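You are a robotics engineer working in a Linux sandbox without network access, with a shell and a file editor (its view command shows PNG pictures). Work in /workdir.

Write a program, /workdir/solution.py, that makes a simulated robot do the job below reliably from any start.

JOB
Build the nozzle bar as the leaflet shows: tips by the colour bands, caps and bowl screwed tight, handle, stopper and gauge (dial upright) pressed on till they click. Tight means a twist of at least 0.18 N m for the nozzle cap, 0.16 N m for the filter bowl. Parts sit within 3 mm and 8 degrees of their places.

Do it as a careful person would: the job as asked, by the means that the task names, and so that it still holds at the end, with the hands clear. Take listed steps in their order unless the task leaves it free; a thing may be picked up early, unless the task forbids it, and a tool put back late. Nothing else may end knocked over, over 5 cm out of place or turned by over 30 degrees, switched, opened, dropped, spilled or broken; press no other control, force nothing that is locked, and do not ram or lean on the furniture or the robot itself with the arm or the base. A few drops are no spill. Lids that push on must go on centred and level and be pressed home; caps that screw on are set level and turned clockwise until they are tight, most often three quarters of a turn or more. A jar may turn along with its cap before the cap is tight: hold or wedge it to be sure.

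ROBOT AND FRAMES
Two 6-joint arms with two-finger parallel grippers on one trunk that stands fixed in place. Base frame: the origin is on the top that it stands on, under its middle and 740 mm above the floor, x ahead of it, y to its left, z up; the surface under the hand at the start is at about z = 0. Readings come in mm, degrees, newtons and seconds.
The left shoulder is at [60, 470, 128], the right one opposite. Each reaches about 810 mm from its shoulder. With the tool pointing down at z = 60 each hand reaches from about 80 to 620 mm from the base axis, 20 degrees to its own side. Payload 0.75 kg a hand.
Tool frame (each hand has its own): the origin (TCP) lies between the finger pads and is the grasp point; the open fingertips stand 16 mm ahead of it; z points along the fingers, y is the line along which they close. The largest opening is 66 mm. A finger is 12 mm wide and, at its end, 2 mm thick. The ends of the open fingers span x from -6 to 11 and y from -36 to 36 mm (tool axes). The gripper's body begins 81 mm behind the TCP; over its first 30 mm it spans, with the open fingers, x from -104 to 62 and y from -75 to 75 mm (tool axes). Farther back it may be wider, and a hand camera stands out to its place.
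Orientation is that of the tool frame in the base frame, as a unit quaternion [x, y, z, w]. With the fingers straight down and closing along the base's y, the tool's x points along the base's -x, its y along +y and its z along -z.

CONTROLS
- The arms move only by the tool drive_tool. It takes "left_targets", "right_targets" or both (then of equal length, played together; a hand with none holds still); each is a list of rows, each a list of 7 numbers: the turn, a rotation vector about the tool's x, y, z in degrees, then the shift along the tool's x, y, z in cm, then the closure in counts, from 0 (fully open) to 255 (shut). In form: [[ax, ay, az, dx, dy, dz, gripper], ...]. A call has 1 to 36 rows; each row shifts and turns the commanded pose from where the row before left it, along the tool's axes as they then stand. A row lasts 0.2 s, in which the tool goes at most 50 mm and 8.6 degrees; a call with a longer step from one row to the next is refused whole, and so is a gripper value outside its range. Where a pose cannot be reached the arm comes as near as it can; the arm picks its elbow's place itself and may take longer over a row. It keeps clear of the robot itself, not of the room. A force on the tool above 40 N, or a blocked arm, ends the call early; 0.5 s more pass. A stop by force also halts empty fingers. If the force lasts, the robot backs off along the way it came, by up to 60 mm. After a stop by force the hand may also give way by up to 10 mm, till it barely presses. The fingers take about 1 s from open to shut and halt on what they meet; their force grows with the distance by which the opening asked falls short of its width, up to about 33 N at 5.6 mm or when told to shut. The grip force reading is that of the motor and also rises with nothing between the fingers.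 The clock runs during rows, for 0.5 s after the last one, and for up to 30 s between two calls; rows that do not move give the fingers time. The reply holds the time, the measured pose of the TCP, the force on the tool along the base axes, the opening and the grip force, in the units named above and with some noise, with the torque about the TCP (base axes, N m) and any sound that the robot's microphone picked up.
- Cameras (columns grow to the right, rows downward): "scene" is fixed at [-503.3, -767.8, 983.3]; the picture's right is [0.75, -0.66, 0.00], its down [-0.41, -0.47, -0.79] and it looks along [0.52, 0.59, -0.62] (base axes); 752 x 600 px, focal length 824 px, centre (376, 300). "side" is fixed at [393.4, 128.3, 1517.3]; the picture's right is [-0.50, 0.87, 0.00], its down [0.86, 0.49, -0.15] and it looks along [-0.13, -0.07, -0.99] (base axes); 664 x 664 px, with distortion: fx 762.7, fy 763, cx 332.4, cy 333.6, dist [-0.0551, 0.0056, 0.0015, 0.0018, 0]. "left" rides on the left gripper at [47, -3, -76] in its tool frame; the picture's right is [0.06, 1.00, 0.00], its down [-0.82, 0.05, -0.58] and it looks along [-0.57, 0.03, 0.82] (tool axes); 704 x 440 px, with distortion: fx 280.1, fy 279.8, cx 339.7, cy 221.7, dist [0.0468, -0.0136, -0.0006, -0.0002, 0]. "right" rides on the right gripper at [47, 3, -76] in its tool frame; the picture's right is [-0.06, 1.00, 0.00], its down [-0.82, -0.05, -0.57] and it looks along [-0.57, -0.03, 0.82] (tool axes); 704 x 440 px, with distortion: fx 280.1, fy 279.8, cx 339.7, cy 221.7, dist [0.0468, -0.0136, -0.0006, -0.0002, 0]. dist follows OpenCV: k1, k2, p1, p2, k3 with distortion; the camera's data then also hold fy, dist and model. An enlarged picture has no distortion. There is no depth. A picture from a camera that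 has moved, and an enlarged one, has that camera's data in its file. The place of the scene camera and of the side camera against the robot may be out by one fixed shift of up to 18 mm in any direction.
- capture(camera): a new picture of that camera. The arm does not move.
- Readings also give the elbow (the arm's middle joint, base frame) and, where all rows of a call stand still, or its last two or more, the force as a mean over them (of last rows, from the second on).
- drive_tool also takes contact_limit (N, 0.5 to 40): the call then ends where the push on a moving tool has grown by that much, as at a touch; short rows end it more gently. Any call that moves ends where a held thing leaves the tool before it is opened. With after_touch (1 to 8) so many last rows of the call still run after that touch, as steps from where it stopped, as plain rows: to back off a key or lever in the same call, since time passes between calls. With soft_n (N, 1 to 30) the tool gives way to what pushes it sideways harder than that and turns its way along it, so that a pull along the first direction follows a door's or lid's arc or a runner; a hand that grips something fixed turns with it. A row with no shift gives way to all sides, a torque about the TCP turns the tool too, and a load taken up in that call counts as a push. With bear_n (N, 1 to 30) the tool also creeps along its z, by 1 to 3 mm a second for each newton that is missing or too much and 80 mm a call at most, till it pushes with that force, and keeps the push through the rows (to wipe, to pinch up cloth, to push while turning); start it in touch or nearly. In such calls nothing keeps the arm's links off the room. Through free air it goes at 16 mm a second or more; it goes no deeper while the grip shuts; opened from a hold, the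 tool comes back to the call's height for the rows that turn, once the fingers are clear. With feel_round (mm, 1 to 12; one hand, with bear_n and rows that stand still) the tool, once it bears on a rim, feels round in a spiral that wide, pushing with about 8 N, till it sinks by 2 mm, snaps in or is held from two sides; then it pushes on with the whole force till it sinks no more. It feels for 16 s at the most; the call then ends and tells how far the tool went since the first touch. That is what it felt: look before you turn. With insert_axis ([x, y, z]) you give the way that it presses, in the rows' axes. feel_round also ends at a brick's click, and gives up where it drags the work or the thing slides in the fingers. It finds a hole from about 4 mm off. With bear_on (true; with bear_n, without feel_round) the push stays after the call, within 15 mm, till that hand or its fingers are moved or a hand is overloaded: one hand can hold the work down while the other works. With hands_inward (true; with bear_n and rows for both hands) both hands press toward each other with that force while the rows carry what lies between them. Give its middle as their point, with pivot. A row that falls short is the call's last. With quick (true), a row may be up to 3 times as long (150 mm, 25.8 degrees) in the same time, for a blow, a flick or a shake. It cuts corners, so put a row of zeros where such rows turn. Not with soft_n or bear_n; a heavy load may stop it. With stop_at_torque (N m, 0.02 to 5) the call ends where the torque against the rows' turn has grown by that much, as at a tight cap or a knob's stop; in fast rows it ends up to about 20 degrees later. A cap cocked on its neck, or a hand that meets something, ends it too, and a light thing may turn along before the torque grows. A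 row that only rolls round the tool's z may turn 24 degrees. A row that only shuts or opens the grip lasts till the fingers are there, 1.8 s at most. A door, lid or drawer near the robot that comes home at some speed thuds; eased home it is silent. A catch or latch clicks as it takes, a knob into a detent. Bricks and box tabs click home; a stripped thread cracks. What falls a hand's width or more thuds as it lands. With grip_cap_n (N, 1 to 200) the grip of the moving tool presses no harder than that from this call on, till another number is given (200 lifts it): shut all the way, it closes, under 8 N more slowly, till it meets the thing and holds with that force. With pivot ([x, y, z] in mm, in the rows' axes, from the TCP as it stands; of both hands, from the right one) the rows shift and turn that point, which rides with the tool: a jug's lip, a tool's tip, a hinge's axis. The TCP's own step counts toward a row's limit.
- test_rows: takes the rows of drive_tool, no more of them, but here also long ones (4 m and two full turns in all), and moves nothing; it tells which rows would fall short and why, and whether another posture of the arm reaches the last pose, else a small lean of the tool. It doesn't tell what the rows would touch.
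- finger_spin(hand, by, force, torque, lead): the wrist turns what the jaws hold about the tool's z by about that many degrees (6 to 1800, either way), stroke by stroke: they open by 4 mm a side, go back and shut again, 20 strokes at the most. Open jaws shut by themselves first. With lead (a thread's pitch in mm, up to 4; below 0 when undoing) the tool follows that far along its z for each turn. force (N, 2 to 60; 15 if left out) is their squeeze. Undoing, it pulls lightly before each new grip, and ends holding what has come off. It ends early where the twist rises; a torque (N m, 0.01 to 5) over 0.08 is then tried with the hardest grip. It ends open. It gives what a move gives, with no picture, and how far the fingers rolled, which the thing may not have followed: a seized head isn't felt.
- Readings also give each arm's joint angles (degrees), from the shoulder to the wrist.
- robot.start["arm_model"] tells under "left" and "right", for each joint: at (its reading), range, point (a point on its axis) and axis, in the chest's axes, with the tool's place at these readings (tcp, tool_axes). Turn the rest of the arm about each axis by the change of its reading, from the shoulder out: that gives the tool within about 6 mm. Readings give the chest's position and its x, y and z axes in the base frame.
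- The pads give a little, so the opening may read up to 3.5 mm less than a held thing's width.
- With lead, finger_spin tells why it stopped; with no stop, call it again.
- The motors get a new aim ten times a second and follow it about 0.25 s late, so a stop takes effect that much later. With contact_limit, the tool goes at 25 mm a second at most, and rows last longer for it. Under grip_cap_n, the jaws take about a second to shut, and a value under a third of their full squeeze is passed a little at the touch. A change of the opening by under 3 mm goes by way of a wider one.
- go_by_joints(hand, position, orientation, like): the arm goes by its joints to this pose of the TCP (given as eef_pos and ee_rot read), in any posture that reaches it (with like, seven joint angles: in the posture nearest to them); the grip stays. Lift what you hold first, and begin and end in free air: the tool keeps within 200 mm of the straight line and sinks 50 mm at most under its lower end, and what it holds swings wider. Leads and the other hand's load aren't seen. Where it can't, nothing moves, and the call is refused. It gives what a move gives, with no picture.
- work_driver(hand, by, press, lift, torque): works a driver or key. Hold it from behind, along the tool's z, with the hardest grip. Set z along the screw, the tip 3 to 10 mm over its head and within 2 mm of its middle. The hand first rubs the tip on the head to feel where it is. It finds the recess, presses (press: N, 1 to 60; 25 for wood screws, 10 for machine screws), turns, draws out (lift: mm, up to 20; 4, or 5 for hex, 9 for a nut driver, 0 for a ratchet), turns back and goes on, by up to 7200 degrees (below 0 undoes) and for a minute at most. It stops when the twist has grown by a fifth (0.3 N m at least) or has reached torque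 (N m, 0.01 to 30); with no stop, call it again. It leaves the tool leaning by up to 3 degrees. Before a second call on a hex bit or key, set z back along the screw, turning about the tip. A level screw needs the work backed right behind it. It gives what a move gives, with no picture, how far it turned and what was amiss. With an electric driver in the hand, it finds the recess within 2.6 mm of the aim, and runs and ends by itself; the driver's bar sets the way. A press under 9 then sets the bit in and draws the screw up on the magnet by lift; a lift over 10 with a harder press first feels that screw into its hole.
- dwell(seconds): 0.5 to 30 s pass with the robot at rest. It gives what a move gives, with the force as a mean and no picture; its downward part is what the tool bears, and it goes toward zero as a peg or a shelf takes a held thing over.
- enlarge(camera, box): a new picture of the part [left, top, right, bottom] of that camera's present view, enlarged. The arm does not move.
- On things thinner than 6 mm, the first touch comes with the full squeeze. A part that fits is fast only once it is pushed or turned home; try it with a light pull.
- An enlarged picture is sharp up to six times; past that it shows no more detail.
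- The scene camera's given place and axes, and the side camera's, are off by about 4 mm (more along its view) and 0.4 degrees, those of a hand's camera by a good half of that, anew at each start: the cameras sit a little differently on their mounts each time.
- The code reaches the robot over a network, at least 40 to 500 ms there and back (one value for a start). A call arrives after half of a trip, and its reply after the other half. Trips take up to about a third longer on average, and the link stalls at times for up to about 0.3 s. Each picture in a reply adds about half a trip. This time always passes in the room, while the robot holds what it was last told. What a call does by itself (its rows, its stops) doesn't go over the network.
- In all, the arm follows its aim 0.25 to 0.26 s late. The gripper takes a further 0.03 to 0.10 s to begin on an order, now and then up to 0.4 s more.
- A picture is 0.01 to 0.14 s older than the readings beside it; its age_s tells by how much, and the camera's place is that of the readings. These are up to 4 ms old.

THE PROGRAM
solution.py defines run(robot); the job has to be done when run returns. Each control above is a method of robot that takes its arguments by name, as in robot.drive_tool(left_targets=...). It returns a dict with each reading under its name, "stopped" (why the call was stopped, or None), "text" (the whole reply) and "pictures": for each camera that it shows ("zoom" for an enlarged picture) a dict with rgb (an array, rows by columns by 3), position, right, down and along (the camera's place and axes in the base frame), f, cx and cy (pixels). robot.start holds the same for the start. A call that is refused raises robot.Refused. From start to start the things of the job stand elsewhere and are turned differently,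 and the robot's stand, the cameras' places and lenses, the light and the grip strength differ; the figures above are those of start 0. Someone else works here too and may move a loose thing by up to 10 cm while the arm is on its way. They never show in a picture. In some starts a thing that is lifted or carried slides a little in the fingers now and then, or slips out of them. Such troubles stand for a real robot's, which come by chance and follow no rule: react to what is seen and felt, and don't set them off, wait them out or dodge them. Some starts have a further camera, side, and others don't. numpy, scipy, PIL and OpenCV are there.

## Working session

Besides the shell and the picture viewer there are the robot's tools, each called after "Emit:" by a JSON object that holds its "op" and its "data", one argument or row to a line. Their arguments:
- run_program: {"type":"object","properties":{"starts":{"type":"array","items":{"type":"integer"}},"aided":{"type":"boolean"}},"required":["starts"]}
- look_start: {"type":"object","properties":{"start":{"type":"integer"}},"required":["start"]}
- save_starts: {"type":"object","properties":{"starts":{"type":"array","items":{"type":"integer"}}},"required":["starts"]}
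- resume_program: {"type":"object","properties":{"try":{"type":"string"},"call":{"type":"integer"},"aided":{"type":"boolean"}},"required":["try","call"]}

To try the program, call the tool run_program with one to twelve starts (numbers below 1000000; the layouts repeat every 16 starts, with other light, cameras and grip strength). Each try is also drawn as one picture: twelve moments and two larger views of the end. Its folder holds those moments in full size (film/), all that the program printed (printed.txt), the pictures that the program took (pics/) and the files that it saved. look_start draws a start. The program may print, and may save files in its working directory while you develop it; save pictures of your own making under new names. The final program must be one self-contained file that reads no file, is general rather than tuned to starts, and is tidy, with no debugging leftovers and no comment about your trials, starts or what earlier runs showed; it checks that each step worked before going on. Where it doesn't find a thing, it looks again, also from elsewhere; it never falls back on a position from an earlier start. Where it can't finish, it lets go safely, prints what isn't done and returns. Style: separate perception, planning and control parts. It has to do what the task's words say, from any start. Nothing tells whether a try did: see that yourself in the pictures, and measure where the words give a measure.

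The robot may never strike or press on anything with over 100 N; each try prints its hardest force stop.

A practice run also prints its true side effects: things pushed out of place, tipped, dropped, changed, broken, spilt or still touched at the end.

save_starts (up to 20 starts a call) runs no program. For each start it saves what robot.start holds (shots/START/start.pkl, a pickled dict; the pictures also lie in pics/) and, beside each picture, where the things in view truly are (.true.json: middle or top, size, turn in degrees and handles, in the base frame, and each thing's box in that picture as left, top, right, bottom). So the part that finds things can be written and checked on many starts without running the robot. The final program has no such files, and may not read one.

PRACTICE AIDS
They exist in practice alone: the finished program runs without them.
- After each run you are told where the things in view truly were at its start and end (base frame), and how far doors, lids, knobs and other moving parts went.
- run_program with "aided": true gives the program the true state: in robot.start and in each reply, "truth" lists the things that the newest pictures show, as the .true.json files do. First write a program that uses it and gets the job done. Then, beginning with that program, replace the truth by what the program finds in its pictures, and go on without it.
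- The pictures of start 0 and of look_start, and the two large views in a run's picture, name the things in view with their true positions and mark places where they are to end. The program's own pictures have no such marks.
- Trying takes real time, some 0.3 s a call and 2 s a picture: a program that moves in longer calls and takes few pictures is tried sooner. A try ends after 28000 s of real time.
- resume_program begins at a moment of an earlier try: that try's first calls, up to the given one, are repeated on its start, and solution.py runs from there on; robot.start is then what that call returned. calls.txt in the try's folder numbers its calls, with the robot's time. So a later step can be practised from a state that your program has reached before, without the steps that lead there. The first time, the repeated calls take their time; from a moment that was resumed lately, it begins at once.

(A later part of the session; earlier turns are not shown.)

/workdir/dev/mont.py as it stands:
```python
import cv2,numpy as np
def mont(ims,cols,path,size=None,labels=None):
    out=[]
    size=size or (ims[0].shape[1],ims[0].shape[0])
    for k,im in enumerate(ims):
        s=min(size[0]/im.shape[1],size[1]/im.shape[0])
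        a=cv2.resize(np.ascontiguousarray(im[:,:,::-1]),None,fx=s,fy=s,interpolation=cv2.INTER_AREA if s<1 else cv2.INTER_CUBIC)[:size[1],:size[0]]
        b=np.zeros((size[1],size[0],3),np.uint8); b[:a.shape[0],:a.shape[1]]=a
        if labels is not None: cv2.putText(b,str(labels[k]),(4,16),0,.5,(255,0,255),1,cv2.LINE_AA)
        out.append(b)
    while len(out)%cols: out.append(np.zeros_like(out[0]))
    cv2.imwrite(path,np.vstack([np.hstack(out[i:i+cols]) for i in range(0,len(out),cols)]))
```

```bash
cd /workdir && cat src/80_fitter* src/90_job*; cat dev/x_log.py dev/spy.py dev/x_only.py dev/build.py
```

```text
# ======================================================================================
# Control: handling the parts
# ======================================================================================

@dataclass(eq=False)
class Step:
    """A part to go into a socket at y along the bar. The heights are those of its foot: where it
    meets the socket, where it comes to rest by itself and where it is home."""
    name: str
    kind: Kind
    y: float
    entry: float
    rest: float
    home: float
    finish: str = ""
    covers: "Step" = None
    part: Part = None
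    done: bool = False
    last_seen: np.ndarray = None
    tries: int = 0
    pressed: bool = False  # whether its part has been pressed since it was put on
    wound: float = 0.0  # the angle by which its part has been screwed on


class Fitter:
    def __init__(self, crew):
        self.crew, self.world, self.planner = crew, crew.world, crew.planner
        self.grasp = self.load = None

    @property
    def held(self):
        return Part(self.load.kind, self.grasp.arm.tool @ self.grasp.hold, dial_read=self.load.dial_read)

    # ----- picking up

    def approach(self, part, plan):
        """Looks at a part from above until the plan gives a grasp for what is seen, and goes over it."""
        seen_by = None
        for _ in range(4):
            grasp = self.reachable_grasp(part, plan, seen_by)
            if grasp:
                arm, hover = grasp.arm, backed(grasp.tool(part.pose), 50)
                offset = change(arm.tool, hover)
                if arm is seen_by and np.linalg.norm(offset[:3]) < 25 and np.linalg.norm(offset[3:]) < 25 * DEG:
                    return part, grasp
                if angle_between(part.middle - carry(hover, arm.mount[:3, 3]), -EZ) > 38 * DEG:
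                    if arm is seen_by:
                        self.crew.travel(arm, hover)
                        self.crew.calibrated_picture(arm)
                        return part, grasp
                    arm, hover = self.planner.vantage(part.middle, 75, [arm])
            elif seen_by:
                break
            else:
                arm, hover = self.planner.vantage(part.middle, 75)
            if not arm:
                break
            self.crew.travel(arm, hover)
            arm.open_to(FULL_OPENING if not grasp else max(grasp.opening, 40))
            kind, seen_by = part.kind, arm
            part = self.look_again(arm, part)
            if not part or part.kind is not kind:
                self.planner.failures += [(arm, hover), (arm, backed(hover, -50))]
                raise Setback(f"the {kind.name} isn't where it was")
        self.world.forget(part)
        raise Setback(f"no way to grip the {part.kind.name}")

    def reachable_grasp(self, part, plan, arm):
        """The plan's grasp; for an arm that is over the part, one that its controller allows."""
        for _ in range(12):
            grasp = plan(part)
            if not grasp or grasp.arm is not arm:
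                return grasp
            tool = grasp.tool(part.pose)
            if not near_robot(self.crew.arms, part.middle) or arm.can_reach([backed(tool, 50), tool], grasp.opening):
                return grasp
            self.planner.barred.append((arm, tool))
        return None

    def look_again(self, arm, part):
        view = self.crew.calibrated_picture(arm)
        if part in self.world.fitted:
            return part
        self.world.take_stock(view)
        near = [other for other in self.world.loose if other.kind.paint == part.kind.paint
                and np.linalg.norm(other.middle - part.middle) < 25]
        return self.crew.examine(arm, near[0] if near else part)

    def close_in(self, part, grasp):
        """From over a part, brings the open fingers round it and shuts them; tells where it is."""
        arm, kind = grasp.arm, part.kind
        arm.open_to(grasp.opening)
        arm.glide(backed(grasp.tool(part.pose), 24), 14.0)
        pose = self.crew.pinpoint(arm, part)
        pose = upright(pose) if part in self.world.fitted else pose
        goal = grasp.tool(pose)
        arm.settle(backed(goal, 20), kind.pad, sideways=1.5, upward=5)
        if self.reach_down(arm, goal, kind.pad):
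            arm.grip()
            if arm.opening > grasp.width + 2 and kind.deepest > 0:
                arm.open_to(grasp.opening)
                self.reach_down(arm, frame(2 * pose[:3, 2]) @ arm.tool, kind.pad)
                arm.grip()
            if grasp.width - 4.5 < arm.opening < grasp.width + 2:
                grasp.hold, grasp.score = between_fingers(inverse(arm.tool) @ pose, kind), 0
                return Part(kind, pose, dial_read=part.dial_read)
            if arm.opening < 4 and part in self.world.loose:
                self.world.forget(part)
        self.planner.failures.append((arm, goal))
        arm.open_to(grasp.opening)
        raise Setback(f"the fingers haven't got the {kind.name} as they should")

    def reach_down(self, arm, goal, point):
        """Lowers the open fingers to a pose, or to the table if that is as low; tells whether they got there."""
        touch = arm.push + 4
        for _ in range(2):
            if arm.miss(goal, point)[2] < -4 and arm.push < touch + 3:
                arm.follow(arm.line(goal), 8.0)
        if arm.miss(goal, point)[2] < -4:
            return False
        on_table = carry(goal, grid(PAD_XS, [0], [PAD_END]))[:, 2].min() < 1.5
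        arm.settle(goal, point, sideways=0.8 if on_table else 1.3, upward=1.3, most_push=touch)
        for _ in range(3 * on_table):
            if arm.push < touch - 1:
                arm.shift(-1.5 * EZ, 1)
        return True

    def pick(self, part, step):
        step.last_seen = part.middle
        part, grasp = self.approach(part, lambda part: self.planner.choose_grasp(part, step))
        gripped = self.close_in(part, grasp)
        self.world.forget(part)
        self.grasp, self.load, step.part = grasp, gripped, None
        grasp.arm.glide(lifted(grasp.arm.tool, 40), 12.0)
        self.check_grip()
        self.see_load(grasp.arm.close_up([self.held.middle]), either_way_up=part.kind in (CAP, HANDLE))

    @property
    def has_load(self):
        return bool(self.load) and self.grasp.arm.opening > self.grasp.width - 7

    def check_grip(self):
        if not self.has_load:
            raise Setback(f"the {self.load.kind.name} has slipped from the fingers")

    def see_load(self, view, either_way_up=False):
        """Measures how the part sits in the fingers; it may have slid or pivoted."""
        grasp, held, others = self.grasp, self.held, self.world.solids()
        axes = grasp.arm.tool @ frame(held.kind.pad)

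        def pivoted(pivot, shift, turn):
            guess = axes @ frame(R=rot(EY * pivot * DEG)) @ inverse(axes) @ held.pose
            return fit(view, held.kind.solids, guess, spread_at(guess, axes, shift, turn), others, slack=held.kind.slack)

        found = pivoted(0, (1, 0.5, 1.2), (0.7, 1.2, 3))
        pivots = (0,) if found.score > max(0.85 * grasp.score, 0.18) else (0, -13, 13, -26, 26)
        loose = max((pivoted(pivot, (3, 0.7, 5), (1.5, 10, 10)) for pivot in pivots), key=lambda option: option.score)
        found = loose if loose.score > 1.15 * found.score + 0.03 else found
        if either_way_up:
            guess = found.pose @ frame(2 * held.kind.middle, rot(EY * np.pi))
            over = fit(view, held.kind.solids, guess, spread_at(guess, axes, 1, 1.5), others, slack=held.kind.slack)
            found = over if over.score > 1.04 * found.score + 0.005 else found
        self.load.pose, grasp.score = found.pose, max(grasp.score, found.score)
        read_dial(view, self.load)
        grasp.hold = inverse(grasp.arm.tool) @ self.load.pose

    # ----- putting down

    def carry_to(self, pose):
        self.crew.travel(self.grasp.arm, self.grasp.tool(pose), Part(self.load.kind, self.grasp.hold))
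        self.check_grip()

    def release(self):
        """Opens the fingers and backs off; tells where the part was let go."""
        arm, part = self.grasp.arm, self.held
        self.grasp = self.load = None
        arm.open_to(arm.opening + 11)
        self.back_off(arm)
        return part

    def back_off(self, arm):
        arm.glide(backed(arm.tool, 38), 12.0)

    def set_down(self, pose):
        """Looks whether a spot on the table is free, and if so puts the held part there."""
        arm, kind = self.grasp.arm, self.load.kind
        self.carry_to(lifted(pose, 66))
        view = arm.picture()
        self.see_load(arm.close_up([self.held.middle]))
        view.riders += placed(kind.solids, inverse(arm.mount) @ self.grasp.hold)
        self.world.take_stock(view)
        if not self.planner.has_room(self.grasp, kind, pose):
            return False
        arm.settle(self.grasp.tool(lifted(pose, 6)), self.grasp.hold[:3, 3], sideways=3, upward=3)
        arm.glide(self.grasp.tool(lifted(pose, -3.5)), 3.0)
        self.check_grip()
        self.release()
        self.world.loose.append(Part(kind, pose))
        return True

    def sight_socket(self, step):
        """Measures the held part and the bar in one picture; tells the bar's pose. If the part hides
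        much of the bar, a wide picture helps."""
        arm, world = self.grasp.arm, self.world
        view = arm.close_up([self.held.middle, carry(world.bar, (0, step.y, step.entry - 15))])
        self.see_load(view)
        doubt = arm.uncertainty(world.bar)
        found = world.fit_bar(view, doubt, self.held.solids)
        if found.count < 300:
            wide = world.fit_bar(arm.picture(), doubt, self.held.solids)
            if wide.score > 0.2:
                doubt = np.linalg.inv(np.linalg.inv(doubt) + 0.5 * wide.information)
                found = world.fit_bar(view, doubt, self.held.solids, wide.pose)
        if found.score < 0.12:
            raise Setback("the socket can't be made out")
        return found.pose

    def insert(self, step, pose):
        """Aims the held part at its socket by sight and lowers it in; tells whether it went in."""
        arm = self.grasp.arm
        turn = (inverse(self.world.bar) @ pose)[:3, :3]

        def goal(height):
            return self.grasp.tool(bar @ frame((0, step.y, height), turn))

        def foot():
            return (inverse(bar) @ self.held.pose)[2, 3]

        def lower(height):
            arm.follow(arm.line(frame(bar[:3, 2] * (height - foot())) @ arm.tool), 4.0)
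            self.check_grip()

        def lower_past(height, rim):
            lower(height)
            if foot() > rim and lean(self.grasp.hold) < 26 * DEG:
                arm.feel_in(-bar[:3, 2])
                lower(height)
            return foot() < rim

        self.carry_to(lifted(pose, step.entry + 18 - step.rest))
        for _ in range(2):
            bar = self.sight_socket(step)
            if not within_range(arm.angles_for(goal(step.entry + 4)), -4 * DEG):
                return False
            arm.settle(goal(step.entry + 4), self.grasp.hold[:3, 3], sideways=0.6, upward=2.5)
        self.check_grip()
        if lower_past(step.entry - 8, step.entry - 3.2):
            lower_past(step.rest - 2, step.rest + 3 if step.finish == "screw" else np.inf)
            bar = self.sight_socket(step)
            axis = inverse(bar) @ self.held.pose
            offset = carry(axis, (0, 0, step.entry - foot()))[:2] - (0, step.y)
            if foot() < 0.45 * step.entry + 0.55 * step.rest and np.linalg.norm(offset) < 3.5:
                return True
        arm.follow(arm.line(lifted(arm.tool, step.entry + 14 - foot())), 8.0)
        return False

    def press(self, arm):
        """Pushes down till something clicks or the force is high, and eases off."""
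        pushed = 0
        while not arm.latched and arm.push < 30 and pushed < 50:
            if arm.shift(-4 * EZ, 2):
                return
            pushed += 4
        while pushed > 0 and arm.push > 9:
            way = min(0.5 * arm.push, pushed)
            arm.shift(way * EZ, 3)
            pushed -= way

    def deliver(self, step, socket=True):
        """Takes the held part to its socket, or to where it can be gripped better."""
        arm = self.grasp.arm
        for _ in range(4):
            placing = self.planner.choose_placing(self.grasp, step, self.load.turn_known, socket)
            arm.latched = False
            if not placing:
                break
            if not placing.in_socket:
                if self.set_down(placing.pose):
                    return
            elif self.insert(step, placing.pose):
                step.pressed = (step.finish == "press" and is_turned_right(self.held, self.world.bar)
                                and lean(self.grasp.hold) < 15 * DEG)
                if step.pressed:
                    self.press(arm)
                self.inspect(arm, step, self.release())
                if step.finish != "screw":
                    step.done = self.is_home(step) and (arm.latched or not step.finish)
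                return
        raise Setback(f"the {step.kind.name} doesn't go in")

    def inspect(self, arm, step, part):
        """Sees how a part that was let go sits in its socket, and notes that."""
        world, kind = self.world, step.kind
        world.forget(step.part)
        step.part, step.last_seen = None, part.middle
        view = arm.close_up([part.middle])
        bar = world.fit_bar(view, arm.uncertainty(world.bar), part.solids).pose
        view.camera = world.bar @ inverse(bar) @ view.camera
        pose = world.bar @ inverse(bar) @ part.pose
        seated = world.bar @ frame((0, step.y, step.rest), rot(EZ * heading((inverse(world.bar) @ pose)[:3, 0])))
        found = max((fit(view, kind.solids, guess, spread_at(guess, guess @ frame((0, 0, step.entry - step.rest)),
                                                             (0.7, 0.7, 3), (turn, turn, 5)), world.solids(), slack=kind.slack)
                     for guess, turn in ((seated, 1), (pose, 3))), key=lambda option: option.score)
        if found.score < 0.12:
            raise Setback(f"the {kind.name} isn't in its socket")
        step.part = Part(kind, found.pose)
        read_dial(view, step.part)
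        world.fitted.append(step.part)

    def revisit(self, step, part):
        """Looks whether a part is in its step's socket, and notes what is seen."""
        arm, tool = self.planner.vantage(carry(self.world.bar, (0, step.y, step.rest + step.kind.height)), 45)
        if arm:
            self.crew.travel(arm, tool)
            arm.open_to(FULL_OPENING)
            step.done = False
            self.inspect(arm, step, part)
            step.done = not step.finish and self.is_home(step)

    def is_home(self, step):
        pose = inverse(self.world.bar) @ step.part.pose
        return pose[2, 3] < step.home + 2.5 and tilt(pose) < 6 * DEG

    # ----- making fast

    def grip_seated(self, step, deeper=0):
        def plan(part):
            grasps = self.planner.grasps(part, self.planner.obstacles(part), PITCHES[:4], deeper)
< truncated lines 331-412 >
...    return None

    def part_for(self, step):
        """Of the parts that would do, the one that leaves the shortest ways for all like steps."""
        for thorough in (False, True):
            if not self.stock(step.kind):
                self.crew.search(lambda: self.stock(step.kind), step.last_seen, thorough)
        parts = self.stock(step.kind)
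        if not parts:
            step.tries += MOST_TRIES // 3
            self.world.mirages.clear()
            raise Setback(f"no {step.kind.name} is to be found")
        steps = [step] + [other for other in self.steps if other.kind is step.kind and not other.part and other is not step]
        costs = np.array([[way_cost(self.crew.arms, part.middle, carry(self.world.bar, (0, other.y, 0)))
                           + DETOUR_COST * (not stands(part)) for part in parts] for other in steps])
        costs[0] -= 1000
        return parts[linear_sum_assignment(costs)[1][0]]

    def advance(self, step):
        fitter = self.fitter
        if step.part and step.finish == "screw":
            fitter.screw(step)
        elif step.part and step.finish == "press" and not step.pressed and is_turned_right(step.part, self.world.bar):
            fitter.press_home(step)
        else:
            fitter.pick(step.part or self.part_for(step), step)
            fitter.deliver(step)

    def recover(self, step):
        """Puts down what is still held, frees the hands, and looks where a part was lost."""
        fitter, lost = self.fitter, None
        for _ in range(2):
            if fitter.has_load:
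                with contextlib.suppress(Setback):
                    fitter.deliver(step, socket=False)
        with contextlib.suppress(Setback):
            if fitter.load:
                lost = fitter.held
                step.last_seen = lost.middle
                fitter.release()
        for arm in self.crew.arms:
            with contextlib.suppress(Setback):
                if arm.tool[2, 3] < 130:
                    arm.open_to(max(arm.opening + 9, 30))
                    fitter.back_off(arm)
        if step.last_seen is not None and not step.part:
            for other in self.exposed_near(step.last_seen):
                with contextlib.suppress(Setback):
                    if other.part or other is step and lost:
                        fitter.revisit(other, other.part or lost)
            with contextlib.suppress(Setback):
                self.crew.look_at(step.last_seen * (1, 1, 0), 170)

    def exposed_near(self, point):
        """The steps near a point whose parts would be neither fast nor covered."""
        return [step for step in self.steps if not (step.finish and step.done)
                and not any(other.covers is step and other.part for other in self.steps)
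                and np.linalg.norm((carry(self.world.bar, (0, step.y, 0)) - point)[:2]) < 45]

    def work(self):
        while step := self.next_step():
            step.tries += 1
            try:
                self.advance(step)
            except Setback as setback:
                print(f"{step.name}: {setback}")
                self.recover(step)
        for arm in self.crew.arms:
            with contextlib.suppress(Setback):
                self.crew.park(arm)


def run(robot):
    try:
        job = Job(robot)
    except Setback as setback:
        print(f"Nothing is done: {setback}")
        return
    job.crew.search(job.all_found)
    job.work()
    undone = [step.name for step in job.steps if not step.done]
    print("Not done: " + ", ".join(undone) if undone else "The nozzle bar is built.")
import pickle, sys, time, json, io, os, inspect as _inspect
np.set_printoptions(precision=1, suppress=True, linewidth=190)
DEV = type('D', (), dict(spy=None, base=0, n=0, depth=0, job=None, images=True))
def log(*a): print('[%d %.0f]' % (DEV.base + DEV.spy.calls, DEV.spy.clock) + ' ' * DEV.depth, *a) if DEV.spy else print(*a)
def show(T): return '%s t%.1f y%.1f' % (T[:3, 3], tilt(T) / DEG, heading(T[:3, 0]) / DEG)
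def overlay(view, res, scale=1, im=None):
    if im is None:
        im = np.clip(view.rgb, 0, 255).astype(np.uint8); im = cv2.resize(im, None, fx=scale, fy=scale, interpolation=cv2.INTER_CUBIC)
    line = res.outline
    if line:
        px = view.pixels(carry(res.pose, line.points)); s = line.support(line.gaps(res.pose), 1.3)
        for p, w in zip(px, s): cv2.circle(im, tuple((((p + .5) * scale - .5) * 16).astype(int)), 12, (255, 0, 255) if w < .3 else (0, 255, 255), -1, cv2.LINE_AA, 4)
    return im
def _shared():
    d = {'K' + k.name: k for k in KINDS}
    for n, s in (('RACK', RACK), ('ROBOT', ROBOT), ('LEAF', LEAFLET), *[('S' + k.name, k.solids) for k in KINDS]):
        d.update({n + str(i): x for i, x in enumerate(s)})
    return d
class _P(pickle.Pickler):
    def persistent_id(s, o):
        if isinstance(o, (Kind, Lathe, Block)): return s.ids.get(id(o))
        if type(o).__name__ == 'Spy' or type(o).__name__ == 'FakeRobot': return 'robot'
        if isinstance(o, np.ndarray) and o.ndim == 3 and o.size > 200000:
            k = 1 if o.dtype == np.uint8 else 1.2
            return ('im', k, cv2.imencode('.png', np.clip(o / k + (k > 1) * .5, 0, 255).astype(np.uint8))[1].tobytes())
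        if isinstance(o, type) and o.__name__ in globals() and globals()[o.__name__] is o and o.__module__ == __name__: return 'class:' + o.__name__
class _U(pickle.Unpickler):
    def persistent_load(s, p):
        if isinstance(p, tuple):
            im = cv2.imdecode(np.frombuffer(p[2], np.uint8), -1); return im if p[1] == 1 else im.astype(np.float32) * np.float32(p[1])
        if p == 'robot': return DEV.spy
        if p.startswith('class:'): return globals()[p[6:]]
        return _shared().get(p) or box((0, 1), (0, 1), (-9, -8), 'grey')
def dump(o, path):
    with open(path, 'wb') as f: p = _P(f); p.ids = {id(v): k for k, v in _shared().items()}; p.dump(o)
def load(path):
    with open(path, 'rb') as f: return _U(f).load()
def _tag(): return '%04d' % (DEV.base + DEV.spy.calls)
def _brief(x):
    if isinstance(x, Part): return '%s@%s' % (x.kind.name, show(x.pose))
    if isinstance(x, Step): return x.name
    if isinstance(x, Arm): return x.hand
    if isinstance(x, Grasp): return 'G(%s lean%.0f w%.0f o%.0f c%.1f)' % (x.arm.hand, lean(x.hold) / DEG, x.width, x.opening, x.cost)
    if isinstance(x, Placing): return 'P(%s %s c%.1f)' % (x.in_socket, show(x.pose), x.cost)
    if isinstance(x, np.ndarray) and x.shape == (4, 4): return show(x)
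    if isinstance(x, (tuple, list)) and len(x) < 5: return '(' + ', '.join(map(_brief, x)) + ')'
    if isinstance(x, (float, np.floating)): return '%.2f' % x
    if isinstance(x, (np.ndarray, int, str, bool, np.bool_)) or x is None: return str(x)
    return type(x).__name__
def traced(cls, *names, after=None):
    for name in names:
        if not hasattr(cls, name): continue
        def wrap_(f=getattr(cls, name), name=name):
            def g(s, *a, **k):
                if not after: log(name, *map(_brief, a))
                DEV.depth += 1; c = time.process_time()
                try: r = f(s, *a, **k)
                finally: DEV.depth -= 1
                c = time.process_time() - c
                if after: log(name, *after(s, a, r), '(%.1fs)' % c if c > 1 else '')
                elif r is not None: log(' =>', name, _brief(r))
                return r
            return g
        setattr(cls, name, wrap_())
_fit = fit
def fit(view, solids, guess, covariance, others=(), **k):
    r = _fit(view, solids, guess, covariance, others, **k)
    names = [f.f_code.co_name for f in _frames()]
    names = [n for n in names if n not in ('<genexpr>', '<listcomp>', 'g', 'refit', 'fit_bar', '<lambda>')]
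    if DEV.spy and names[0] != 'recognise':
        DEV.n += 1; name = '%s_%03d_%s' % (_tag(), DEV.n % 1000, names[0])
        log('fit', name[5:], 'score %.2f n %d' % (r.score, r.count), 'chg', change(guess, r.pose) / np.r_[1, 1, 1, DEG, DEG, DEG])
        im = overlay(view, r); cv2.putText(im, '%s %.2f' % (name, r.score), (4, 16), 0, .5, (255, 0, 0), 1, cv2.LINE_AA)
        cv2.imwrite('o%s.jpg' % name, im[:, :, ::-1], [1, 85])
        dump((view, solids, guess, covariance, list(others), k), 'f%s.pkl' % name)
    return r
def _frames():
    f = sys._getframe(2)
    while f: yield f; f = f.f_back
def draw_parts(view, parts):
    im = np.clip(view.rgb, 0, 255).astype(np.uint8)
    for p in parts:
        if view.holds(view.pixels(p.middle)) and view.local(p.middle)[2] > 20:
            px = view.pixels(carry(p.pose, p.kind.corners)); cv2.polylines(im, [(cv2.convexHull(px.astype(np.float32)) * 16).astype(np.int32)], True, (255, 0, 255), 1, cv2.LINE_AA, 4)
            cv2.putText(im, '%s %.0f' % (p.kind.name.replace('nozzle ', '').replace('filter ', '')[:8], tilt(p.pose) / DEG), tuple(int(v) for v in px.max(0)), 0, .35, (0, 0, 0), 1, cv2.LINE_AA)
    return im
_take = World.take_stock
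def take_stock(s, view, *a):
    if not DEV.spy: return _take(s, view, *a)
    DEV.n += 1; name = '%s_%03d_stock' % (_tag(), DEV.n % 1000); dump((s, view), 'f%s.pkl' % name); old = list(s.loose); c = time.process_time()
    _take(s, view, *a)
    new = [p for p in s.loose if p not in old]; lost = [p for p in old if p not in s.loose and not any(np.linalg.norm(p.middle - q.middle) < 12 and q.kind is p.kind for q in new)]
    fresh = [q for q in new if not any(np.linalg.norm(p.middle - q.middle) < 12 and q.kind is p.kind for p in old)]
    log('stock', name[5:8], '%.1fs' % (time.process_time() - c), len(s.loose), 'new', [_brief(p) for p in fresh], 'lost', [_brief(p) for p in lost])
    im = draw_parts(view, s.loose); cv2.putText(im, name, (4, 16), 0, .5, (255, 0, 0), 1, cv2.LINE_AA); cv2.imwrite('o%s.jpg' % name, im[:, :, ::-1], [1, 85])
World.take_stock = take_stock
_examine = Crew.examine
_close_up = Arm.close_up
def close_up(s, *a, **k):
    DEV.view = _close_up(s, *a, **k); return DEV.view
Arm.close_up = close_up
def examine(s, arm, part, *a):
    r = _examine(s, arm, part, *a)
    DEV.n += 1; name = '%s_%03d_examine' % (_tag(), DEV.n % 1000); dump((s.world, DEV.view, part, r), 'f%s.pkl' % name)
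    im = draw_parts(DEV.view, [r] if r else []); cv2.putText(im, name, (4, 16), 0, .5, (255, 0, 0), 1, cv2.LINE_AA); cv2.imwrite('o%s.jpg' % name, im[:, :, ::-1], [1, 85])
    log('examine', name[5:8], _brief(r), 'moved', r and r.middle - part.middle, r and r.dial_read or '')
    return r
Crew.examine = examine
def _state(s, a, r): return 'F', s.read('contact_force'), 'z %.1f open %.1f' % (s.tool[2, 3], s.opening), 'LATCHED'*s.latched, s.reply.get('stopped') or '', '' if r is None else _brief(r)
traced(Crew, 'survey', 'first_sight', 'look_at', 'move')
traced(Fitter, 'approach', 'close_in', 'pick', 'set_down', 'insert', 'press', 'inspect', 'screw', 'press_home', 'release', 'put_away', 'unscrew', 'lower')
traced(Planner, 'choose_grasp', 'choose_placing', after=lambda s, a, r: [_brief(r)])
traced(Arm, 'grip', 'shift', 'feel_in', 'spin', after=_state)
traced(Arm, 'settle', after=lambda s, a, r: ['miss', s.miss(a[0], a[1] if len(a) > 1 else (0, 0, 0)), 'F', s.read('contact_force')])
traced(Arm, 'calibrate', after=lambda s, a, r: [s.hand, 'base', show(s.base), 'off', s.offsets / DEG])
traced(Arm, 'find_mount', after=lambda s, a, r: [s.hand, s.mount[:3, 3]])
traced(Job, 'recover')
_advance = Job.advance
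def advance(s, step):
    dump(s, 'ck%s.pkl' % _tag()); log('==== ADVANCE', step.name, 'try', step.tries)
    if DEV.stop and DEV.stop(s, step): raise SystemExit
    _advance(s, step)
DEV.stop = None
Job.advance = advance
_run = run
def run(robot):
    DEV.spy = robot
    try:
        if robot.start.get('time_s', 0) > 0.5:
            path = open('/workdir/dev/resume.txt').read().strip(); DEV.base = int(path[-8:-4]); job = load(path)
            for arm in job.crew.arms: arm.note(robot.start)
            job.work()
            print('undone', [s.name for s in job.steps if not s.done])
        else: _run(robot)
    except SystemExit: pass
    lines = [l.strip() for l in open('log.txt') if not l.startswith(('[', ' '))]
    return ' | '.join(lines)[-900:]
traced(Fitter, 'revisit')
traced(Fitter, 'reach_down', after=lambda s, a, r: [r, 'miss', a[0].miss(a[1], a[2]), 'F', a[0].read('contact_force')])
traced(Fitter, 'see_load', after=lambda s, a, r: ['hold', show(s.grasp.hold)])
traced(Turner, 'undo')
def _turned(s, a, r): return 'wound %.0f' % (s.wound / DEG), 'twist %.2f' % s.arm.twist, 'F', s.arm.read('contact_force'), s.arm.tool[:3, 3], 'open %.1f' % s.arm.opening, (s.arm.reply['stopped'] or '')[:40]
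_turn = Turner.turn
def turn(s, angle, **k):
    _turn(s, angle, **k)
    if abs(angle) > 5 * DEG: log('turn %.0f' % (angle / DEG), *_turned(s, 0, 0))
    else: DEV.tw.append(round(float(s.arm.twist), 2))
Turner.turn = turn; DEV.tw = []
def _tw(s, a, r):
    tw, DEV.tw = DEV.tw, []; return r, 'drag %.2f' % np.median(s.drags), tw, *_turned(s, a, r)
traced(Turner, 'tighten', after=_tw)
import time,sys,os,collections,traceback
class Spy:
    def __init__(s,robot): s.__dict__.update(robot=robot,start=robot.start,Refused=robot.Refused,calls=0,spent=collections.defaultdict(lambda:[0,0.,0.]),clock=robot.start.get('time_s',0))
    def __getattr__(s,name):
        if name.startswith('__'): raise AttributeError(name)
        def call(**kw):
            t=time.time(); s.calls+=1; r=getattr(s.robot,name)(**kw); e=s.spent[name]; e[0]+=1; e[1]+=time.time()-t
            if 'time_s' in r: e[2]+=r['time_s']-s.clock; s.clock=r['time_s']
            for l in r.get('text','').splitlines():
                if l.strip() and not l.startswith(('left_','right_','time_s','chest','taken','left joints allow','right joints allow')): print('[%d %.0f] SAID %s: %s'%(s.calls+getattr(s,'base',0) if 'base' in s.__dict__ else s.calls,s.clock,name,l[:160]))
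            return r
        return call
def run(mod,robot):
    out=sys.stdout; sys.stdout=open('log.txt','w',buffering=1); s=Spy(robot); t=time.time(); c=time.process_time(); tail=''
    try: tail=mod.run(s) or ''
    except Exception: tail=traceback.format_exc(limit=-3); traceback.print_exc(file=sys.stdout)
    sys.stdout=out
    print(time.strftime('%H:%M:%S',time.gmtime(t)),'real %.0f cpu %.0f'%(time.time()-t,time.process_time()-c),{k:'%d %.0fs sim %.0f'%tuple(v) for k,v in s.spent.items()},tail)

_steps = job_steps
def job_steps(bands):
    s = _steps(bands); return [s[0][1:3], s[1][1:3], s[5], s[6], s[7]]
import glob,sys
def source():
    return ''.join(open(f).read() for f in sorted(glob.glob('/workdir/src/*.py')))
SHIM='''import sys
sys.path.insert(0, "/workdir/dev")
import built, spy


def run(robot):
    spy.run(built, robot)
'''
if __name__=='__main__':
    s=source()
    for extra in sys.argv[1:]: s+='\n\n'+open(extra).read()
    compile(s,'solution.py','exec')
    if sys.argv[1:]: open('/workdir/dev/built.py','w').write(s); s=SHIM
    open('/workdir/solution.py','w').write(s)
```

```bash
cd /workdir && sed -n 325,367p src/80_fitter.py; sed -n 1,52p src/90_job.py; cat dev/lib.py dev/tr.py dev/lg.py dev/ed.py dev/sheet.py
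```

```text
    # ----- making fast

    def grip_seated(self, step, deeper=0):
        def plan(part):
            grasps = self.planner.grasps(part, self.planner.obstacles(part), PITCHES[:4], deeper)
            return min(grasps, key=lambda grasp: grasp.cost + lean(grasp.hold) / DEG, default=None)

        step.part.pose = upright(step.part.pose)
        part, grasp = self.approach(step.part, plan)
        return self.close_in(part, grasp), grasp

    def screw(self, step):
        """Screws a part on till it is tight; what an earlier try has wound on is undone first."""
        part, grasp = self.grip_seated(step, deeper=4.5)
        arm, due = grasp.arm, (step.rest - step.home) / THREAD_PITCH * 2 * np.pi
        stroke = self.planner.stroke(arm, step.part, min(grasp.width + 9, FULL_OPENING))
        if stroke[1] - stroke[0] < 30 * DEG:
            self.planner.failures.append((arm, arm.tool))
            raise Setback(f"no room to turn the {step.kind.name}")
        turner = Turner(arm, grasp.width, stroke, step.wound)
        try:
            if step.wound:
                turner.undo()
            tight = turner.screw_on(1.5 * due)
        finally:
            step.wound = turner.wound
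            arm.open_to(grasp.opening)
        self.back_off(arm)
        self.inspect(arm, step, Part(part.kind, lifted(part.pose, step.home - part.pose[2, 3])))
        step.done = tight and step.wound > 0.6 * due and self.is_home(step)
        if not step.done:
            raise Setback(f"the {step.kind.name} isn't tight and home yet")

    def press_home(self, step):
        part, grasp = self.grip_seated(step)
        arm = grasp.arm
        self.grasp, self.load, step.pressed, arm.latched = grasp, part, True, False
        self.press(arm)
        self.inspect(arm, step, self.release())
        step.done = arm.latched and self.is_home(step)
        if not step.done:
            raise Setback(f"the {step.kind.name} hasn't clicked")


# ======================================================================================
# The job
# ======================================================================================

MOST_TRIES = 21


def job_steps(bands):
    """The leaflet's steps in their order."""
    necks = list(enumerate(NECK_YS, 1))
    strainers = [Step(f"strainer {n}", STRAINER, y, NECK_TOP, 54, 54) for n, y in necks]
    tips = [Step(f"{band} tip {n}", TIPS[band], y, 86, 80, 80, covers=under)
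            for (n, y), band, under in zip(necks, bands, strainers)]
    caps = [Step(f"nozzle cap {n}", CAP, y, 105, 74, 68, "screw", under) for (n, y), under in zip(necks, tips)]
    screen = Step("filter screen", SCREEN, FILTER_Y, FILTER_TOP, 56, 56)
    return [strainers, tips, caps, [screen], [Step("filter bowl", BOWL, FILTER_Y, 114, 63.5, 58, "screw", screen)],
            [Step("valve handle", HANDLE, STEM_Y, STEM_TOP, 67, 65, "press")],
            [Step("stopper", STOPPER, STOPPER_Y, PORT_TOP, 56, 54.5, "press")],
            [Step("pressure gauge", GAUGE, GAUGE_Y, PORT_TOP, 56, 54.5, "press")]]


class Job:
    def __init__(self, robot):
        self.crew = Crew(robot)
        self.crew.survey()
        self.world, self.fitter = self.crew.world, Fitter(self.crew)
        self.stages = job_steps(self.world.bands)
        self.steps = list(itertools.chain(*self.stages))

    def stock(self, kind):
        return [part for part in self.world.loose if part.kind is kind]

    def all_found(self):
        wanted = [step.kind for step in self.steps if not step.part]
        return all(len(self.stock(kind)) >= wanted.count(kind) for kind in wanted)

    def next_step(self):
        for stage in self.stages:
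            due = [step for step in stage if not step.done and step.tries < MOST_TRIES
                   and (not step.covers or step.covers.done)]
            if due:
                return due[0]
        return None

    def part_for(self, step):
        """Of the parts that would do, the one that leaves the shortest ways for all like steps."""
        for thorough in (False, True):
            if not self.stock(step.kind):
                self.crew.search(lambda: self.stock(step.kind), step.last_seen, thorough)
        parts = self.stock(step.kind)
import sys,pickle,json,time,glob,os; sys.path.insert(0,'/workdir/dev')
import build
from mont import mont
for _f in sorted(glob.glob('/workdir/src/*.py')): exec(compile(open(_f).read(),_f,'exec'))
_log=open('/workdir/dev/x_log.py').read()
exec(compile(_log[:_log.index('def _tag')],'/workdir/dev/x_log.py','exec'))
exec(_log[_log.index('def _brief'):_log.index('def traced')]); exec(_log[_log.index('def draw_parts'):_log.index('_take =')])
np.set_printoptions(precision=2,suppress=True,linewidth=170)
def start(i): return pickle.load(open(f'/workdir/shots/{i}/start.pkl','rb'))
class FakeRobot:
    def __init__(s,i): s.start=start(i)
NAMES={'strainer':STRAINER,'blue nozzle tip':TIPS['blue'],'yellow nozzle tip':TIPS['yellow'],'filter screen':SCREEN,'nozzle cap':CAP,'filter bowl':BOWL,'valve handle':HANDLE,'pressure gauge':GAUGE,'drain stopper':STOPPER}
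def true_things(i): return json.load(open(f'/workdir/shots/{i%16}/pics/000_scene.true.json'))['things']
BARS=[(370,95),(420,45),(420,-55),(420,45),(420,45),(370,-5),(420,-5),(370,95),(370,-5),(370,95),(420,95),(420,-55),(420,45),(320,45),(270,-5),(370,-5)]
def true_bar(i): return frame((*BARS[i%16],0))
brief=_brief
import sys,glob,re
# tr.py run 'step name' first last : the log of some tries of a step, abridged
run=glob.glob(f'/workdir/runs/{sys.argv[1]}*')[0]; L=open(run+'/log.txt').read().splitlines()
i=[k for k,l in enumerate(L) if 'ADVANCE' in l]+[len(L)]
mine=[n for n,k in enumerate(i[:-1]) if sys.argv[2] in L[k]]
for n in mine[int(sys.argv[3])-1:int(sys.argv[4])]:
  for l in L[i[n]:i[n+1]]:
    l=re.sub(r' +',' ',l.strip()).replace('[ ','[').replace(' ]',']').replace('nozzle ','').replace('filter ','').replace('pressure ','').replace('valve ','')
    if re.search(r'\] (approach|=> approach|pick|close_in|release$|inspect|insert|=> look_at|calibrate|=> insert True)',l) or 'new [] lost []' in l or 'calibrated_picture' in l or re.search(r'fit \d+_see_load',l) and '-a' not in sys.argv or re.search(r'move \w+ \[290',l): continue
    print(re.sub(r'^\[(\d+) \d+\]',r'\1',l)[:170])
import sys,glob,re
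# lg.py run from to [-a]
run=glob.glob(f'/workdir/runs/{sys.argv[1]}*')[0]; a,b=int(sys.argv[2]),int(sys.argv[3]); n=0; last=''
for l in open(run+'/log.txt'):
    m=re.match(r'\[(\d+) ',l)
    if m: n=int(m.group(1))
    if not a<=n<=b: continue
    l=re.sub(r' +',' ',l.strip()).replace('[ ','[').replace(' ]',']').replace('nozzle ','').replace('filter ','').replace('pressure ','').replace('valve ','')
    if '-a' not in sys.argv and (re.search(r'\] (approach|=> approach|pick|close_in|release$|inspect|insert|=> look_at|calibrate|=> insert True)',l) or 'new [] lost []' in l or 'calibrated_picture' in l or ('see_load' in l and 'see_load' in last) or re.search(r'move \w+ \[290',l)): last=''; continue
    last=l; print(l[:190])
def sub(p,a,b,n=1):
    import glob
    p=glob.glob('/workdir/src/'+p+'*')[0]; s=open(p).read(); assert a in s,(p,a); open(p,'w').write(s.replace(a,b,n))
def between(p,a,b,new):
    import glob
    p=glob.glob('/workdir/src/'+p+'*')[0]; s=open(p).read(); i=s.index(a); j=s.index(b,i+1) if b else len(s); open(p,'w').write(s[:i]+new+s[j:])
import sys,glob,cv2,os
sys.path.insert(0,'/workdir/dev')
from mont import mont
# sheet.py run cols pattern-or-numbers...
run=glob.glob(f'/workdir/runs/{sys.argv[1]}*')[0]; cols=int(sys.argv[2]); fs=[]
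for p in sys.argv[3:]:
    fs+=sorted(glob.glob(f'{run}/o*_{int(p):03d}_*.jpg' if p.isdigit() else f'{run}/o*{p}*.jpg'))
w=min(704,2000//cols)
mont([cv2.imread(f)[:,:,::-1] for f in fs],cols,'/workdir/pics/s.png',(w,int(w*440/704)))
print(len(fs))
```

```bash
cd /workdir/dev && python3 tr.py '026*54' stopper 1 4 | cut -c1-200 | grep -v fit_about | head -90
```

```text
278 ==== ADVANCE stopper try 1
278 choose_grasp G(right lean48 w19 o34 c6.7) (2.9s)
279 move right [224.6 -45.9 83.2] t180.0 y-120.0 None
283 SAID enlarge: 2.03 times; it has an f, cx and cy of its own
283 examine 246 stopper@[238.6 -47.5 8.9] t93.5 y-0.4 moved [0.6 -0.5 -0.2]
283 choose_grasp G(right lean49 w19 o34 c6.8) (2.9s)
283 move right [176.2 -47.6 54.2] t135.0 y-179.9 None
288 SAID enlarge: 2.03 times; it has an f, cx and cy of its own
288 fit 248_pinpoint score 0.46 n 122 chg [-1.5 0.9 2.6 -0.2 -6.6 0.1]
289 settle miss [0.7 -0.9 0.2] F [-0.1 0.8 -1.5]
290 settle miss [0.8 0.5 0.1] F [-0.1 -0.5 0.3]
290 reach_down True miss [0.8 0.5 0.1] F [-0.1 -0.5 0.3]
291 grip F [-0.4 -1.7 1.1] z 22.8 open 17.4
291 => close_in stopper@[236. -48.4 10.3] t86.9 y-177.0
293 SAID enlarge: 2.03 times; it has an f, cx and cy of its own
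293 fit 249_pivoted score 0.37 n 114 chg [0.3 -0.1 -0.3 -0.5 -0.1 0.4]
293 fit 250_pivoted score 0.38 n 109 chg [0.6 0.1 -1.8 0. 0.4 -0.]
293 see_load hold [-12.9 0.1 26.4] t131.3 y-0.1
293 choose_placing P(False [150. -80. 0.] t0.0 y-74.1 c9.7)
293 set_down [150. -80. 0.] t0.0 y-74.1
293 move right [146.8 -69.2 93.1] t131.3 y-74.7 stopper@[-12.9 0.1 26.4] t131.3 y-0.1
296 SAID enlarge: 2.03 times; it has an f, cx and cy of its own
296 fit 251_pivoted score 0.43 n 140 chg [0.5 0. -1.4 0. -0. -0.]
296 fit 252_pivoted score 0.45 n 134 chg [0.8 0.2 -2. 0.4 0. -0.4]
296 see_load hold [-13.6 0.1 27.7] t131.4 y-0.1
297 settle miss [-0.2 -0.5 0.9] F [0.5 -0.1 1.9]
300 => release stopper@[150.6 -80.1 0.6] t0.3 y-74.1
300 => set_down True
300 ==== ADVANCE stopper try 2
300 choose_grasp G(right lean0 w19 o34 c0.0)
300 move right [149.5 -78.1 81.2] t180.0 y-74.2 None
304 SAID enlarge: 2.03 times; it has an f, cx and cy of its own
304 examine 258 stopper@[150.1 -79.3 0.6] t1.4 y-0.2 moved [-0.1 0.5 0.6]
304 choose_grasp G(right lean1 w19 o34 c0.2)
307 SAID enlarge: 2.03 times; it has an f, cx and cy of its own
307 fit 259_pinpoint score 0.36 n 145 chg [0.1 0.1 0.1 0.5 0.3 -0.4]
308 settle miss [0. 1.3 1.] F [-1. -0.7 1.]
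310 settle miss [0.5 1. 1.2] F [-0.3 -0.5 1.]
310 reach_down True miss [0.5 1. 1.2] F [-0.3 -0.5 1.]
311 grip F [0.4 1. 3.2] z 30.6 open 17.4
311 => close_in stopper@[150.1 -79.2 0.7] t2.0 y-0.5
313 SAID enlarge: 2.03 times; it has an f, cx and cy of its own
313 fit 260_pivoted score 0.10 n 134 chg [-0.1 0.6 -0.8 0.5 0.2 0.]
313 fit 261_pivoted score 0.10 n 126 chg [-0.2 1. -2.1 0.4 0. -0.1]
313 fit 262_pivoted score 0.10 n 133 chg [1.1 -2.8 0. -6.8 -3.5 -4.2]
313 fit 263_pivoted score 0.15 n 132 chg [-1.8 6.3 -3.2 7.9 0.4 5.8]
313 fit 264_pivoted score 0.22 n 84 chg [0.6 -1.8 -3.7 0.1 -0.4 -0.9]
313 fit 265_pivoted score 0.10 n 128 chg [-3.1 10.8 0.3 24.8 7.8 -1.5]
313 see_load hold [-7.7 -0.1 31.6] t152.9 y-74.9
313 choose_placing P(True [401.3 -234.9 56.] t0.0 y-103.1 c1.8)
313 move right [408.7 -234.6 116.3] t152.9 y-176.2 stopper@[-7.7 -0.1 31.6] t152.9 y-74.9
315 SAID enlarge: 2.03 times; it has an f, cx and cy of its own
315 fit 266_pivoted score 0.29 n 91 chg [-0.1 0. 0.5 -0.1 0.2 0.4]
315 fit 267_pivoted score 0.29 n 92 chg [-0.8 0.7 1.2 1.3 1.8 2.3]
315 see_load hold [-7.6 -0.1 31.1] t152.9 y-75.3
315 fit 268_sight_socket score 0.36 n 231 chg [-0.7 -0.5 0.5 0. 0.1 0.1]
316 fit 269_sight_socket score 0.53 n 243 chg [-1.1 -0.4 0.9 0.1 0.1 0.2]
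316 fit 270_sight_socket score 0.36 n 233 chg [0.2 -0.2 0.1 -0. -0. -0.]
322 settle miss [-1. -1. -0.4] F [3.9 1.9 0.5]
323 SAID enlarge: 2.03 times; it has an f, cx and cy of its own
323 fit 271_pivoted score 0.30 n 92 chg [-0.1 -0. -0. -0. 0.3 0.5]
323 fit 272_pivoted score 0.32 n 122 chg [-1.7 3.3 -0.5 8.3 4. 2.5]
323 see_load hold [-7.6 0. 31.1] t152.8 y-75.9
323 fit 273_sight_socket score 0.46 n 264 chg [-0.7 0. -0.3 0. 0.2 0.1]
324 fit 274_sight_socket score 0.51 n 267 chg [-0.7 -0.1 1.3 0.3 0.1 0.2]
324 fit 275_sight_socket score 0.45 n 266 chg [0. -0.3 -0.2 -0.1 0. -0.]
326 settle miss [-0.2 0.5 -1.1] F [1.5 0.5 0.3]
329 SAID enlarge: 2.03 times; it has an f, cx and cy of its own
329 fit 276_pivoted score 0.22 n 92 chg [0.1 -0.1 -0. 0.1 -0.2 -0.3]
329 fit 277_pivoted score 0.16 n 128 chg [-0.2 1.7 -0.4 4.5 0.7 -1.]
329 fit 278_pivoted score 0.25 n 121 chg [-0.1 4.4 2.5 9.3 0.1 -2.7]
329 fit 279_pivoted score 0.31 n 124 chg [0.2 1.2 -1. 4.4 -0.5 -4.9]
329 fit 280_pivoted score 0.23 n 128 chg [0.5 0.5 3.2 -1. -0.8 -0.3]
329 fit 281_pivoted score 0.14 n 111 chg [0.2 0.5 -0.9 -0.8 -0.4 0.7]
329 see_load hold [-3.7 -0.5 33.4] t161.7 y-69.9
329 fit 282_sight_socket score 0.46 n 267 chg [-1. 0. -0.1 0.1 0.3 0.1]
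330 fit 283_sight_socket score 0.51 n 282 chg [-2.2 -0.7 1.5 0.2 0.2 0.3]
330 fit 284_sight_socket score 0.44 n 278 chg [-0.6 0.6 0.1 0.2 0.6 0.2]
332 => release stopper@[398.4 -235.7 59.8] t7.7 y-107.8
333 SAID enlarge: 2.03 times; it has an f, cx and cy of its own
333 fit 285_inspect score 0.40 n 454 chg [-0.9 -0.7 -1.6 -0.3 0.3 0.1]
333 fit 286_inspect score 0.02 n 149 chg [-0. 0.3 -1.3 -0.2 -0. -0.]
333 fit 287_inspect score 0.03 n 85 chg [-0. 0. -0.2 -2. -0.5 -0.]
stopper: the stopper isn't in its socket
333 recover stopper
335 look_at [400.3 -235.3 0.] 170
335 move right [309.1 -280.9 137.9] t150.0 y176.1 None
338 ==== ADVANCE stopper try 3
338 look_at [330. -200. 0.] 200 None
338 move right [300. -200. 200.] t180.0 y180.0 None
```

```bash
cd /workdir/dev && python3 sheet.py '026*54' 3 259 260 264 266 279 287 && python3 tr.py '026*54' stopper 3 7 | cut -c1-200 | grep -v 'fit_about\|SAID enl\|pivoted' | head -90
```

```text
6
338 ==== ADVANCE stopper try 3
338 look_at [330. -200. 0.] 200 None
338 move right [300. -200. 200.] t180.0 y180.0 None
340 look_at [530. -200. 0.] 200 None
340 move right [504. -215. 200.] t180.0 y-150.0 None
342 look_at [330. -470. 0.] 200 None
342 move right [300. -470. 200.] t180.0 y180.0 None
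344 look_at [530. -470. 0.] 200 None
344 move right [500. -470. 200.] t180.0 y180.0 None
346 look_at [130. -200. 0.] 200 None
346 move right [115. -226. 200.] t180.0 y-120.0 None
348 look_at [130. -470. 0.] 200 None
348 move right [156. -455. 200.] t180.0 y30.0 None
351 look_at [330. 200. 0.] 200 None
352 move left [304. 215. 200.] t180.0 y150.0 None
355 look_at [530. 200. 0.] 200 None
355 move left [459.5 239.4 185.4] t165.0 y150.0 None
357 look_at [130. 200. 0.] 200 None
357 move left [115. 226. 200.] t180.0 y120.0 None
359 look_at [330. 470. 0.] 200 None
359 move left [300. 470. 200.] t180.0 y180.0 None
361 look_at [530. 470. 0.] 200 None
361 move left [500. 470. 200.] t180.0 y180.0 None
363 look_at [130. 470. 0.] 200 None
363 move left [156. 485. 200.] t180.0 y30.0 None
365 look_at [340. -180. 0.] 150 [1. 0. 0.]
366 move right [357.5 -180. 150.] t180.0 y-0.0 None
368 look_at [480. -180. 0.] 150 [1. 0. 0.]
368 move right [497.5 -180. 150.] t180.0 y-0.0 None
370 stock 323 0.7s 13 new ['stopper@[432. -233.2 27.2] t179.9 y-180.0'] lost []
370 choose_grasp G(right lean135 w19 o27 c21.5) (13.8s)
stopper: no way to grip the stopper
370 recover stopper
370 look_at [432. -233.1 0.] 170
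370 move right [454.5 -233.1 170.] t180.0 y-0.0 None
372 stock 326 0.7s 13 new ['stopper@[434.7 -232.9 -1.1] t0.1 y0.1'] lost []
372 ==== ADVANCE stopper try 4
372 choose_grasp G(right lean4 w19 o34 c0.9)
372 move right [436.9 -232.8 80.1] t176.0 y1.5 None
376 examine 331 stopper@[432.9 -232. 27.3] t178.9 y179.9 moved [-2.8 0.5 1.2]
376 choose_grasp G(right lean136 w19 o27 c21.5) (15.2s)
376 move right [462.3 -259.3 54.4] t135.0 y-44.0 None
381 fit 333_pinpoint score 0.44 n 245 chg [0.4 0.1 -0.3 0.1 -0.4 -0.3]
383 settle miss [-1.2 -0.4 -0.5] F [4.4 0.5 -1.]
384 settle miss [-0.4 0.1 -0.7] F [2.9 0.2 -1.8]
385 shift F [2.8 0.2 -1.8] z 20.3 open 26.7
386 shift F [2.7 0.2 -0.3] z 20.2 open 27.0
387 shift F [1.1 -0.5 -0.4] z 20.1 open 27.0
387 reach_down True miss [-0.5 -0.4 -0.6] F [1.1 -0.5 -0.4]
388 grip F [2.6 0.2 0.7] z 20.0 open 17.4
388 => close_in stopper@[432.4 -231.9 27.7] t179.3 y-179.8
390 see_load hold [-9.1 -0.1 -1.7] t43.7 y127.3
390 choose_placing P(False [157.9 -47. 9.5] t90.0 y-60.0 c24.0) (9.4s)
390 set_down [157.9 -47. 9.5] t90.0 y-60.0
390 move right [164.5 -43.3 80.9] t133.7 y30.0 stopper@[-9.1 -0.1 -1.7] t43.7 y127.3
393 see_load hold [-9.7 -0.1 -0.9] t43.7 y127.2
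394 settle miss [-1.6 -0.5 0.7] F [-1.6 1.1 0.5]
397 => release stopper@[159.1 -47. 8.8] t89.8 y-59.8
397 => set_down True
397 ==== ADVANCE stopper try 5
397 choose_grasp G(right lean45 w19 o34 c6.1) (1.9s)
397 move right [169.4 -38.9 84.5] t180.0 y-60.0 None
401 examine 343 stopper@[159.5 -48.4 6.7] t88.3 y25.8 moved [-0. 0.5 -0.7]
401 choose_grasp G(right lean43 w19 o34 c6.1) (1.3s)
401 move right [213.6 -17.2 54.2] t135.0 y30.0 None
406 fit 345_pinpoint score 0.46 n 129 chg [-3.1 -1.1 -1.9 -0.2 -0.8 0.]
407 settle miss [-0.1 -0.4 -0.6] F [3.1 4.8 -1.1]
408 settle miss [-0.7 0.8 -0.9] F [3.2 4.9 -1.]
408 reach_down True miss [-0.7 0.8 -0.9] F [3.2 4.9 -1.]
409 grip F [2. 3.7 -0.8] z 23.5 open 17.4
409 => close_in stopper@[158.3 -50.4 9.7] t87.5 y27.5
411 see_load hold [-10.2 -0.2 28.3] t136.5 y0.4
411 choose_placing P(True [401.3 -234.9 56.] t0.0 y3.4 c7.8)
411 move right [389.2 -235.8 112.2] t136.5 y3.8 stopper@[-10.2 -0.2 28.3] t136.5 y0.4
413 see_load hold [-9.7 -0.4 27.6] t136.3 y1.7
413 fit 350_sight_socket score 0.38 n 257 chg [0.9 0.7 0.5 0.3 0. -0.1]
414 fit 351_sight_socket score 0.49 n 254 chg [0.7 0.8 0.7 0.3 -0. -0.1]
414 fit 352_sight_socket score 0.38 n 259 chg [-0. 0. 0.3 0.2 -0. 0.]
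415 settle miss [0.1 0.1 -0.1] F [0. -0.2 1.7]
416 see_load hold [-9.5 -0.2 27.3] t136.7 y0.6
416 fit 355_sight_socket score 0.38 n 319 chg [0.8 0.6 0.2 0.2 -0.1 -0.1]
416 settle miss [0.1 0.3 -0.5] F [0. -0.2 1.7]
419 see_load hold [-9.4 0. 27.3] t136.9 y-0.0
419 fit 358_sight_socket score 0.34 n 307 chg [0.9 0.7 0.4 0.2 -0.2 -0.1]
421 => release stopper@[402.2 -234. 55.2] t1.2 y4.9
422 fit 359_inspect score 0.47 n 446 chg [0.6 1. 0.4 0.4 -0.2 -0.]
422 fit 360_inspect score 0.46 n 137 chg [0.4 0.2 -0.2 -0.3 -1.3 -0.]
422 fit 361_inspect score 0.48 n 135 chg [0.3 -0.1 -0.1 0.4 -2.3 0.]
422 ==== ADVANCE stopper try 6
422 press_home stopper
```

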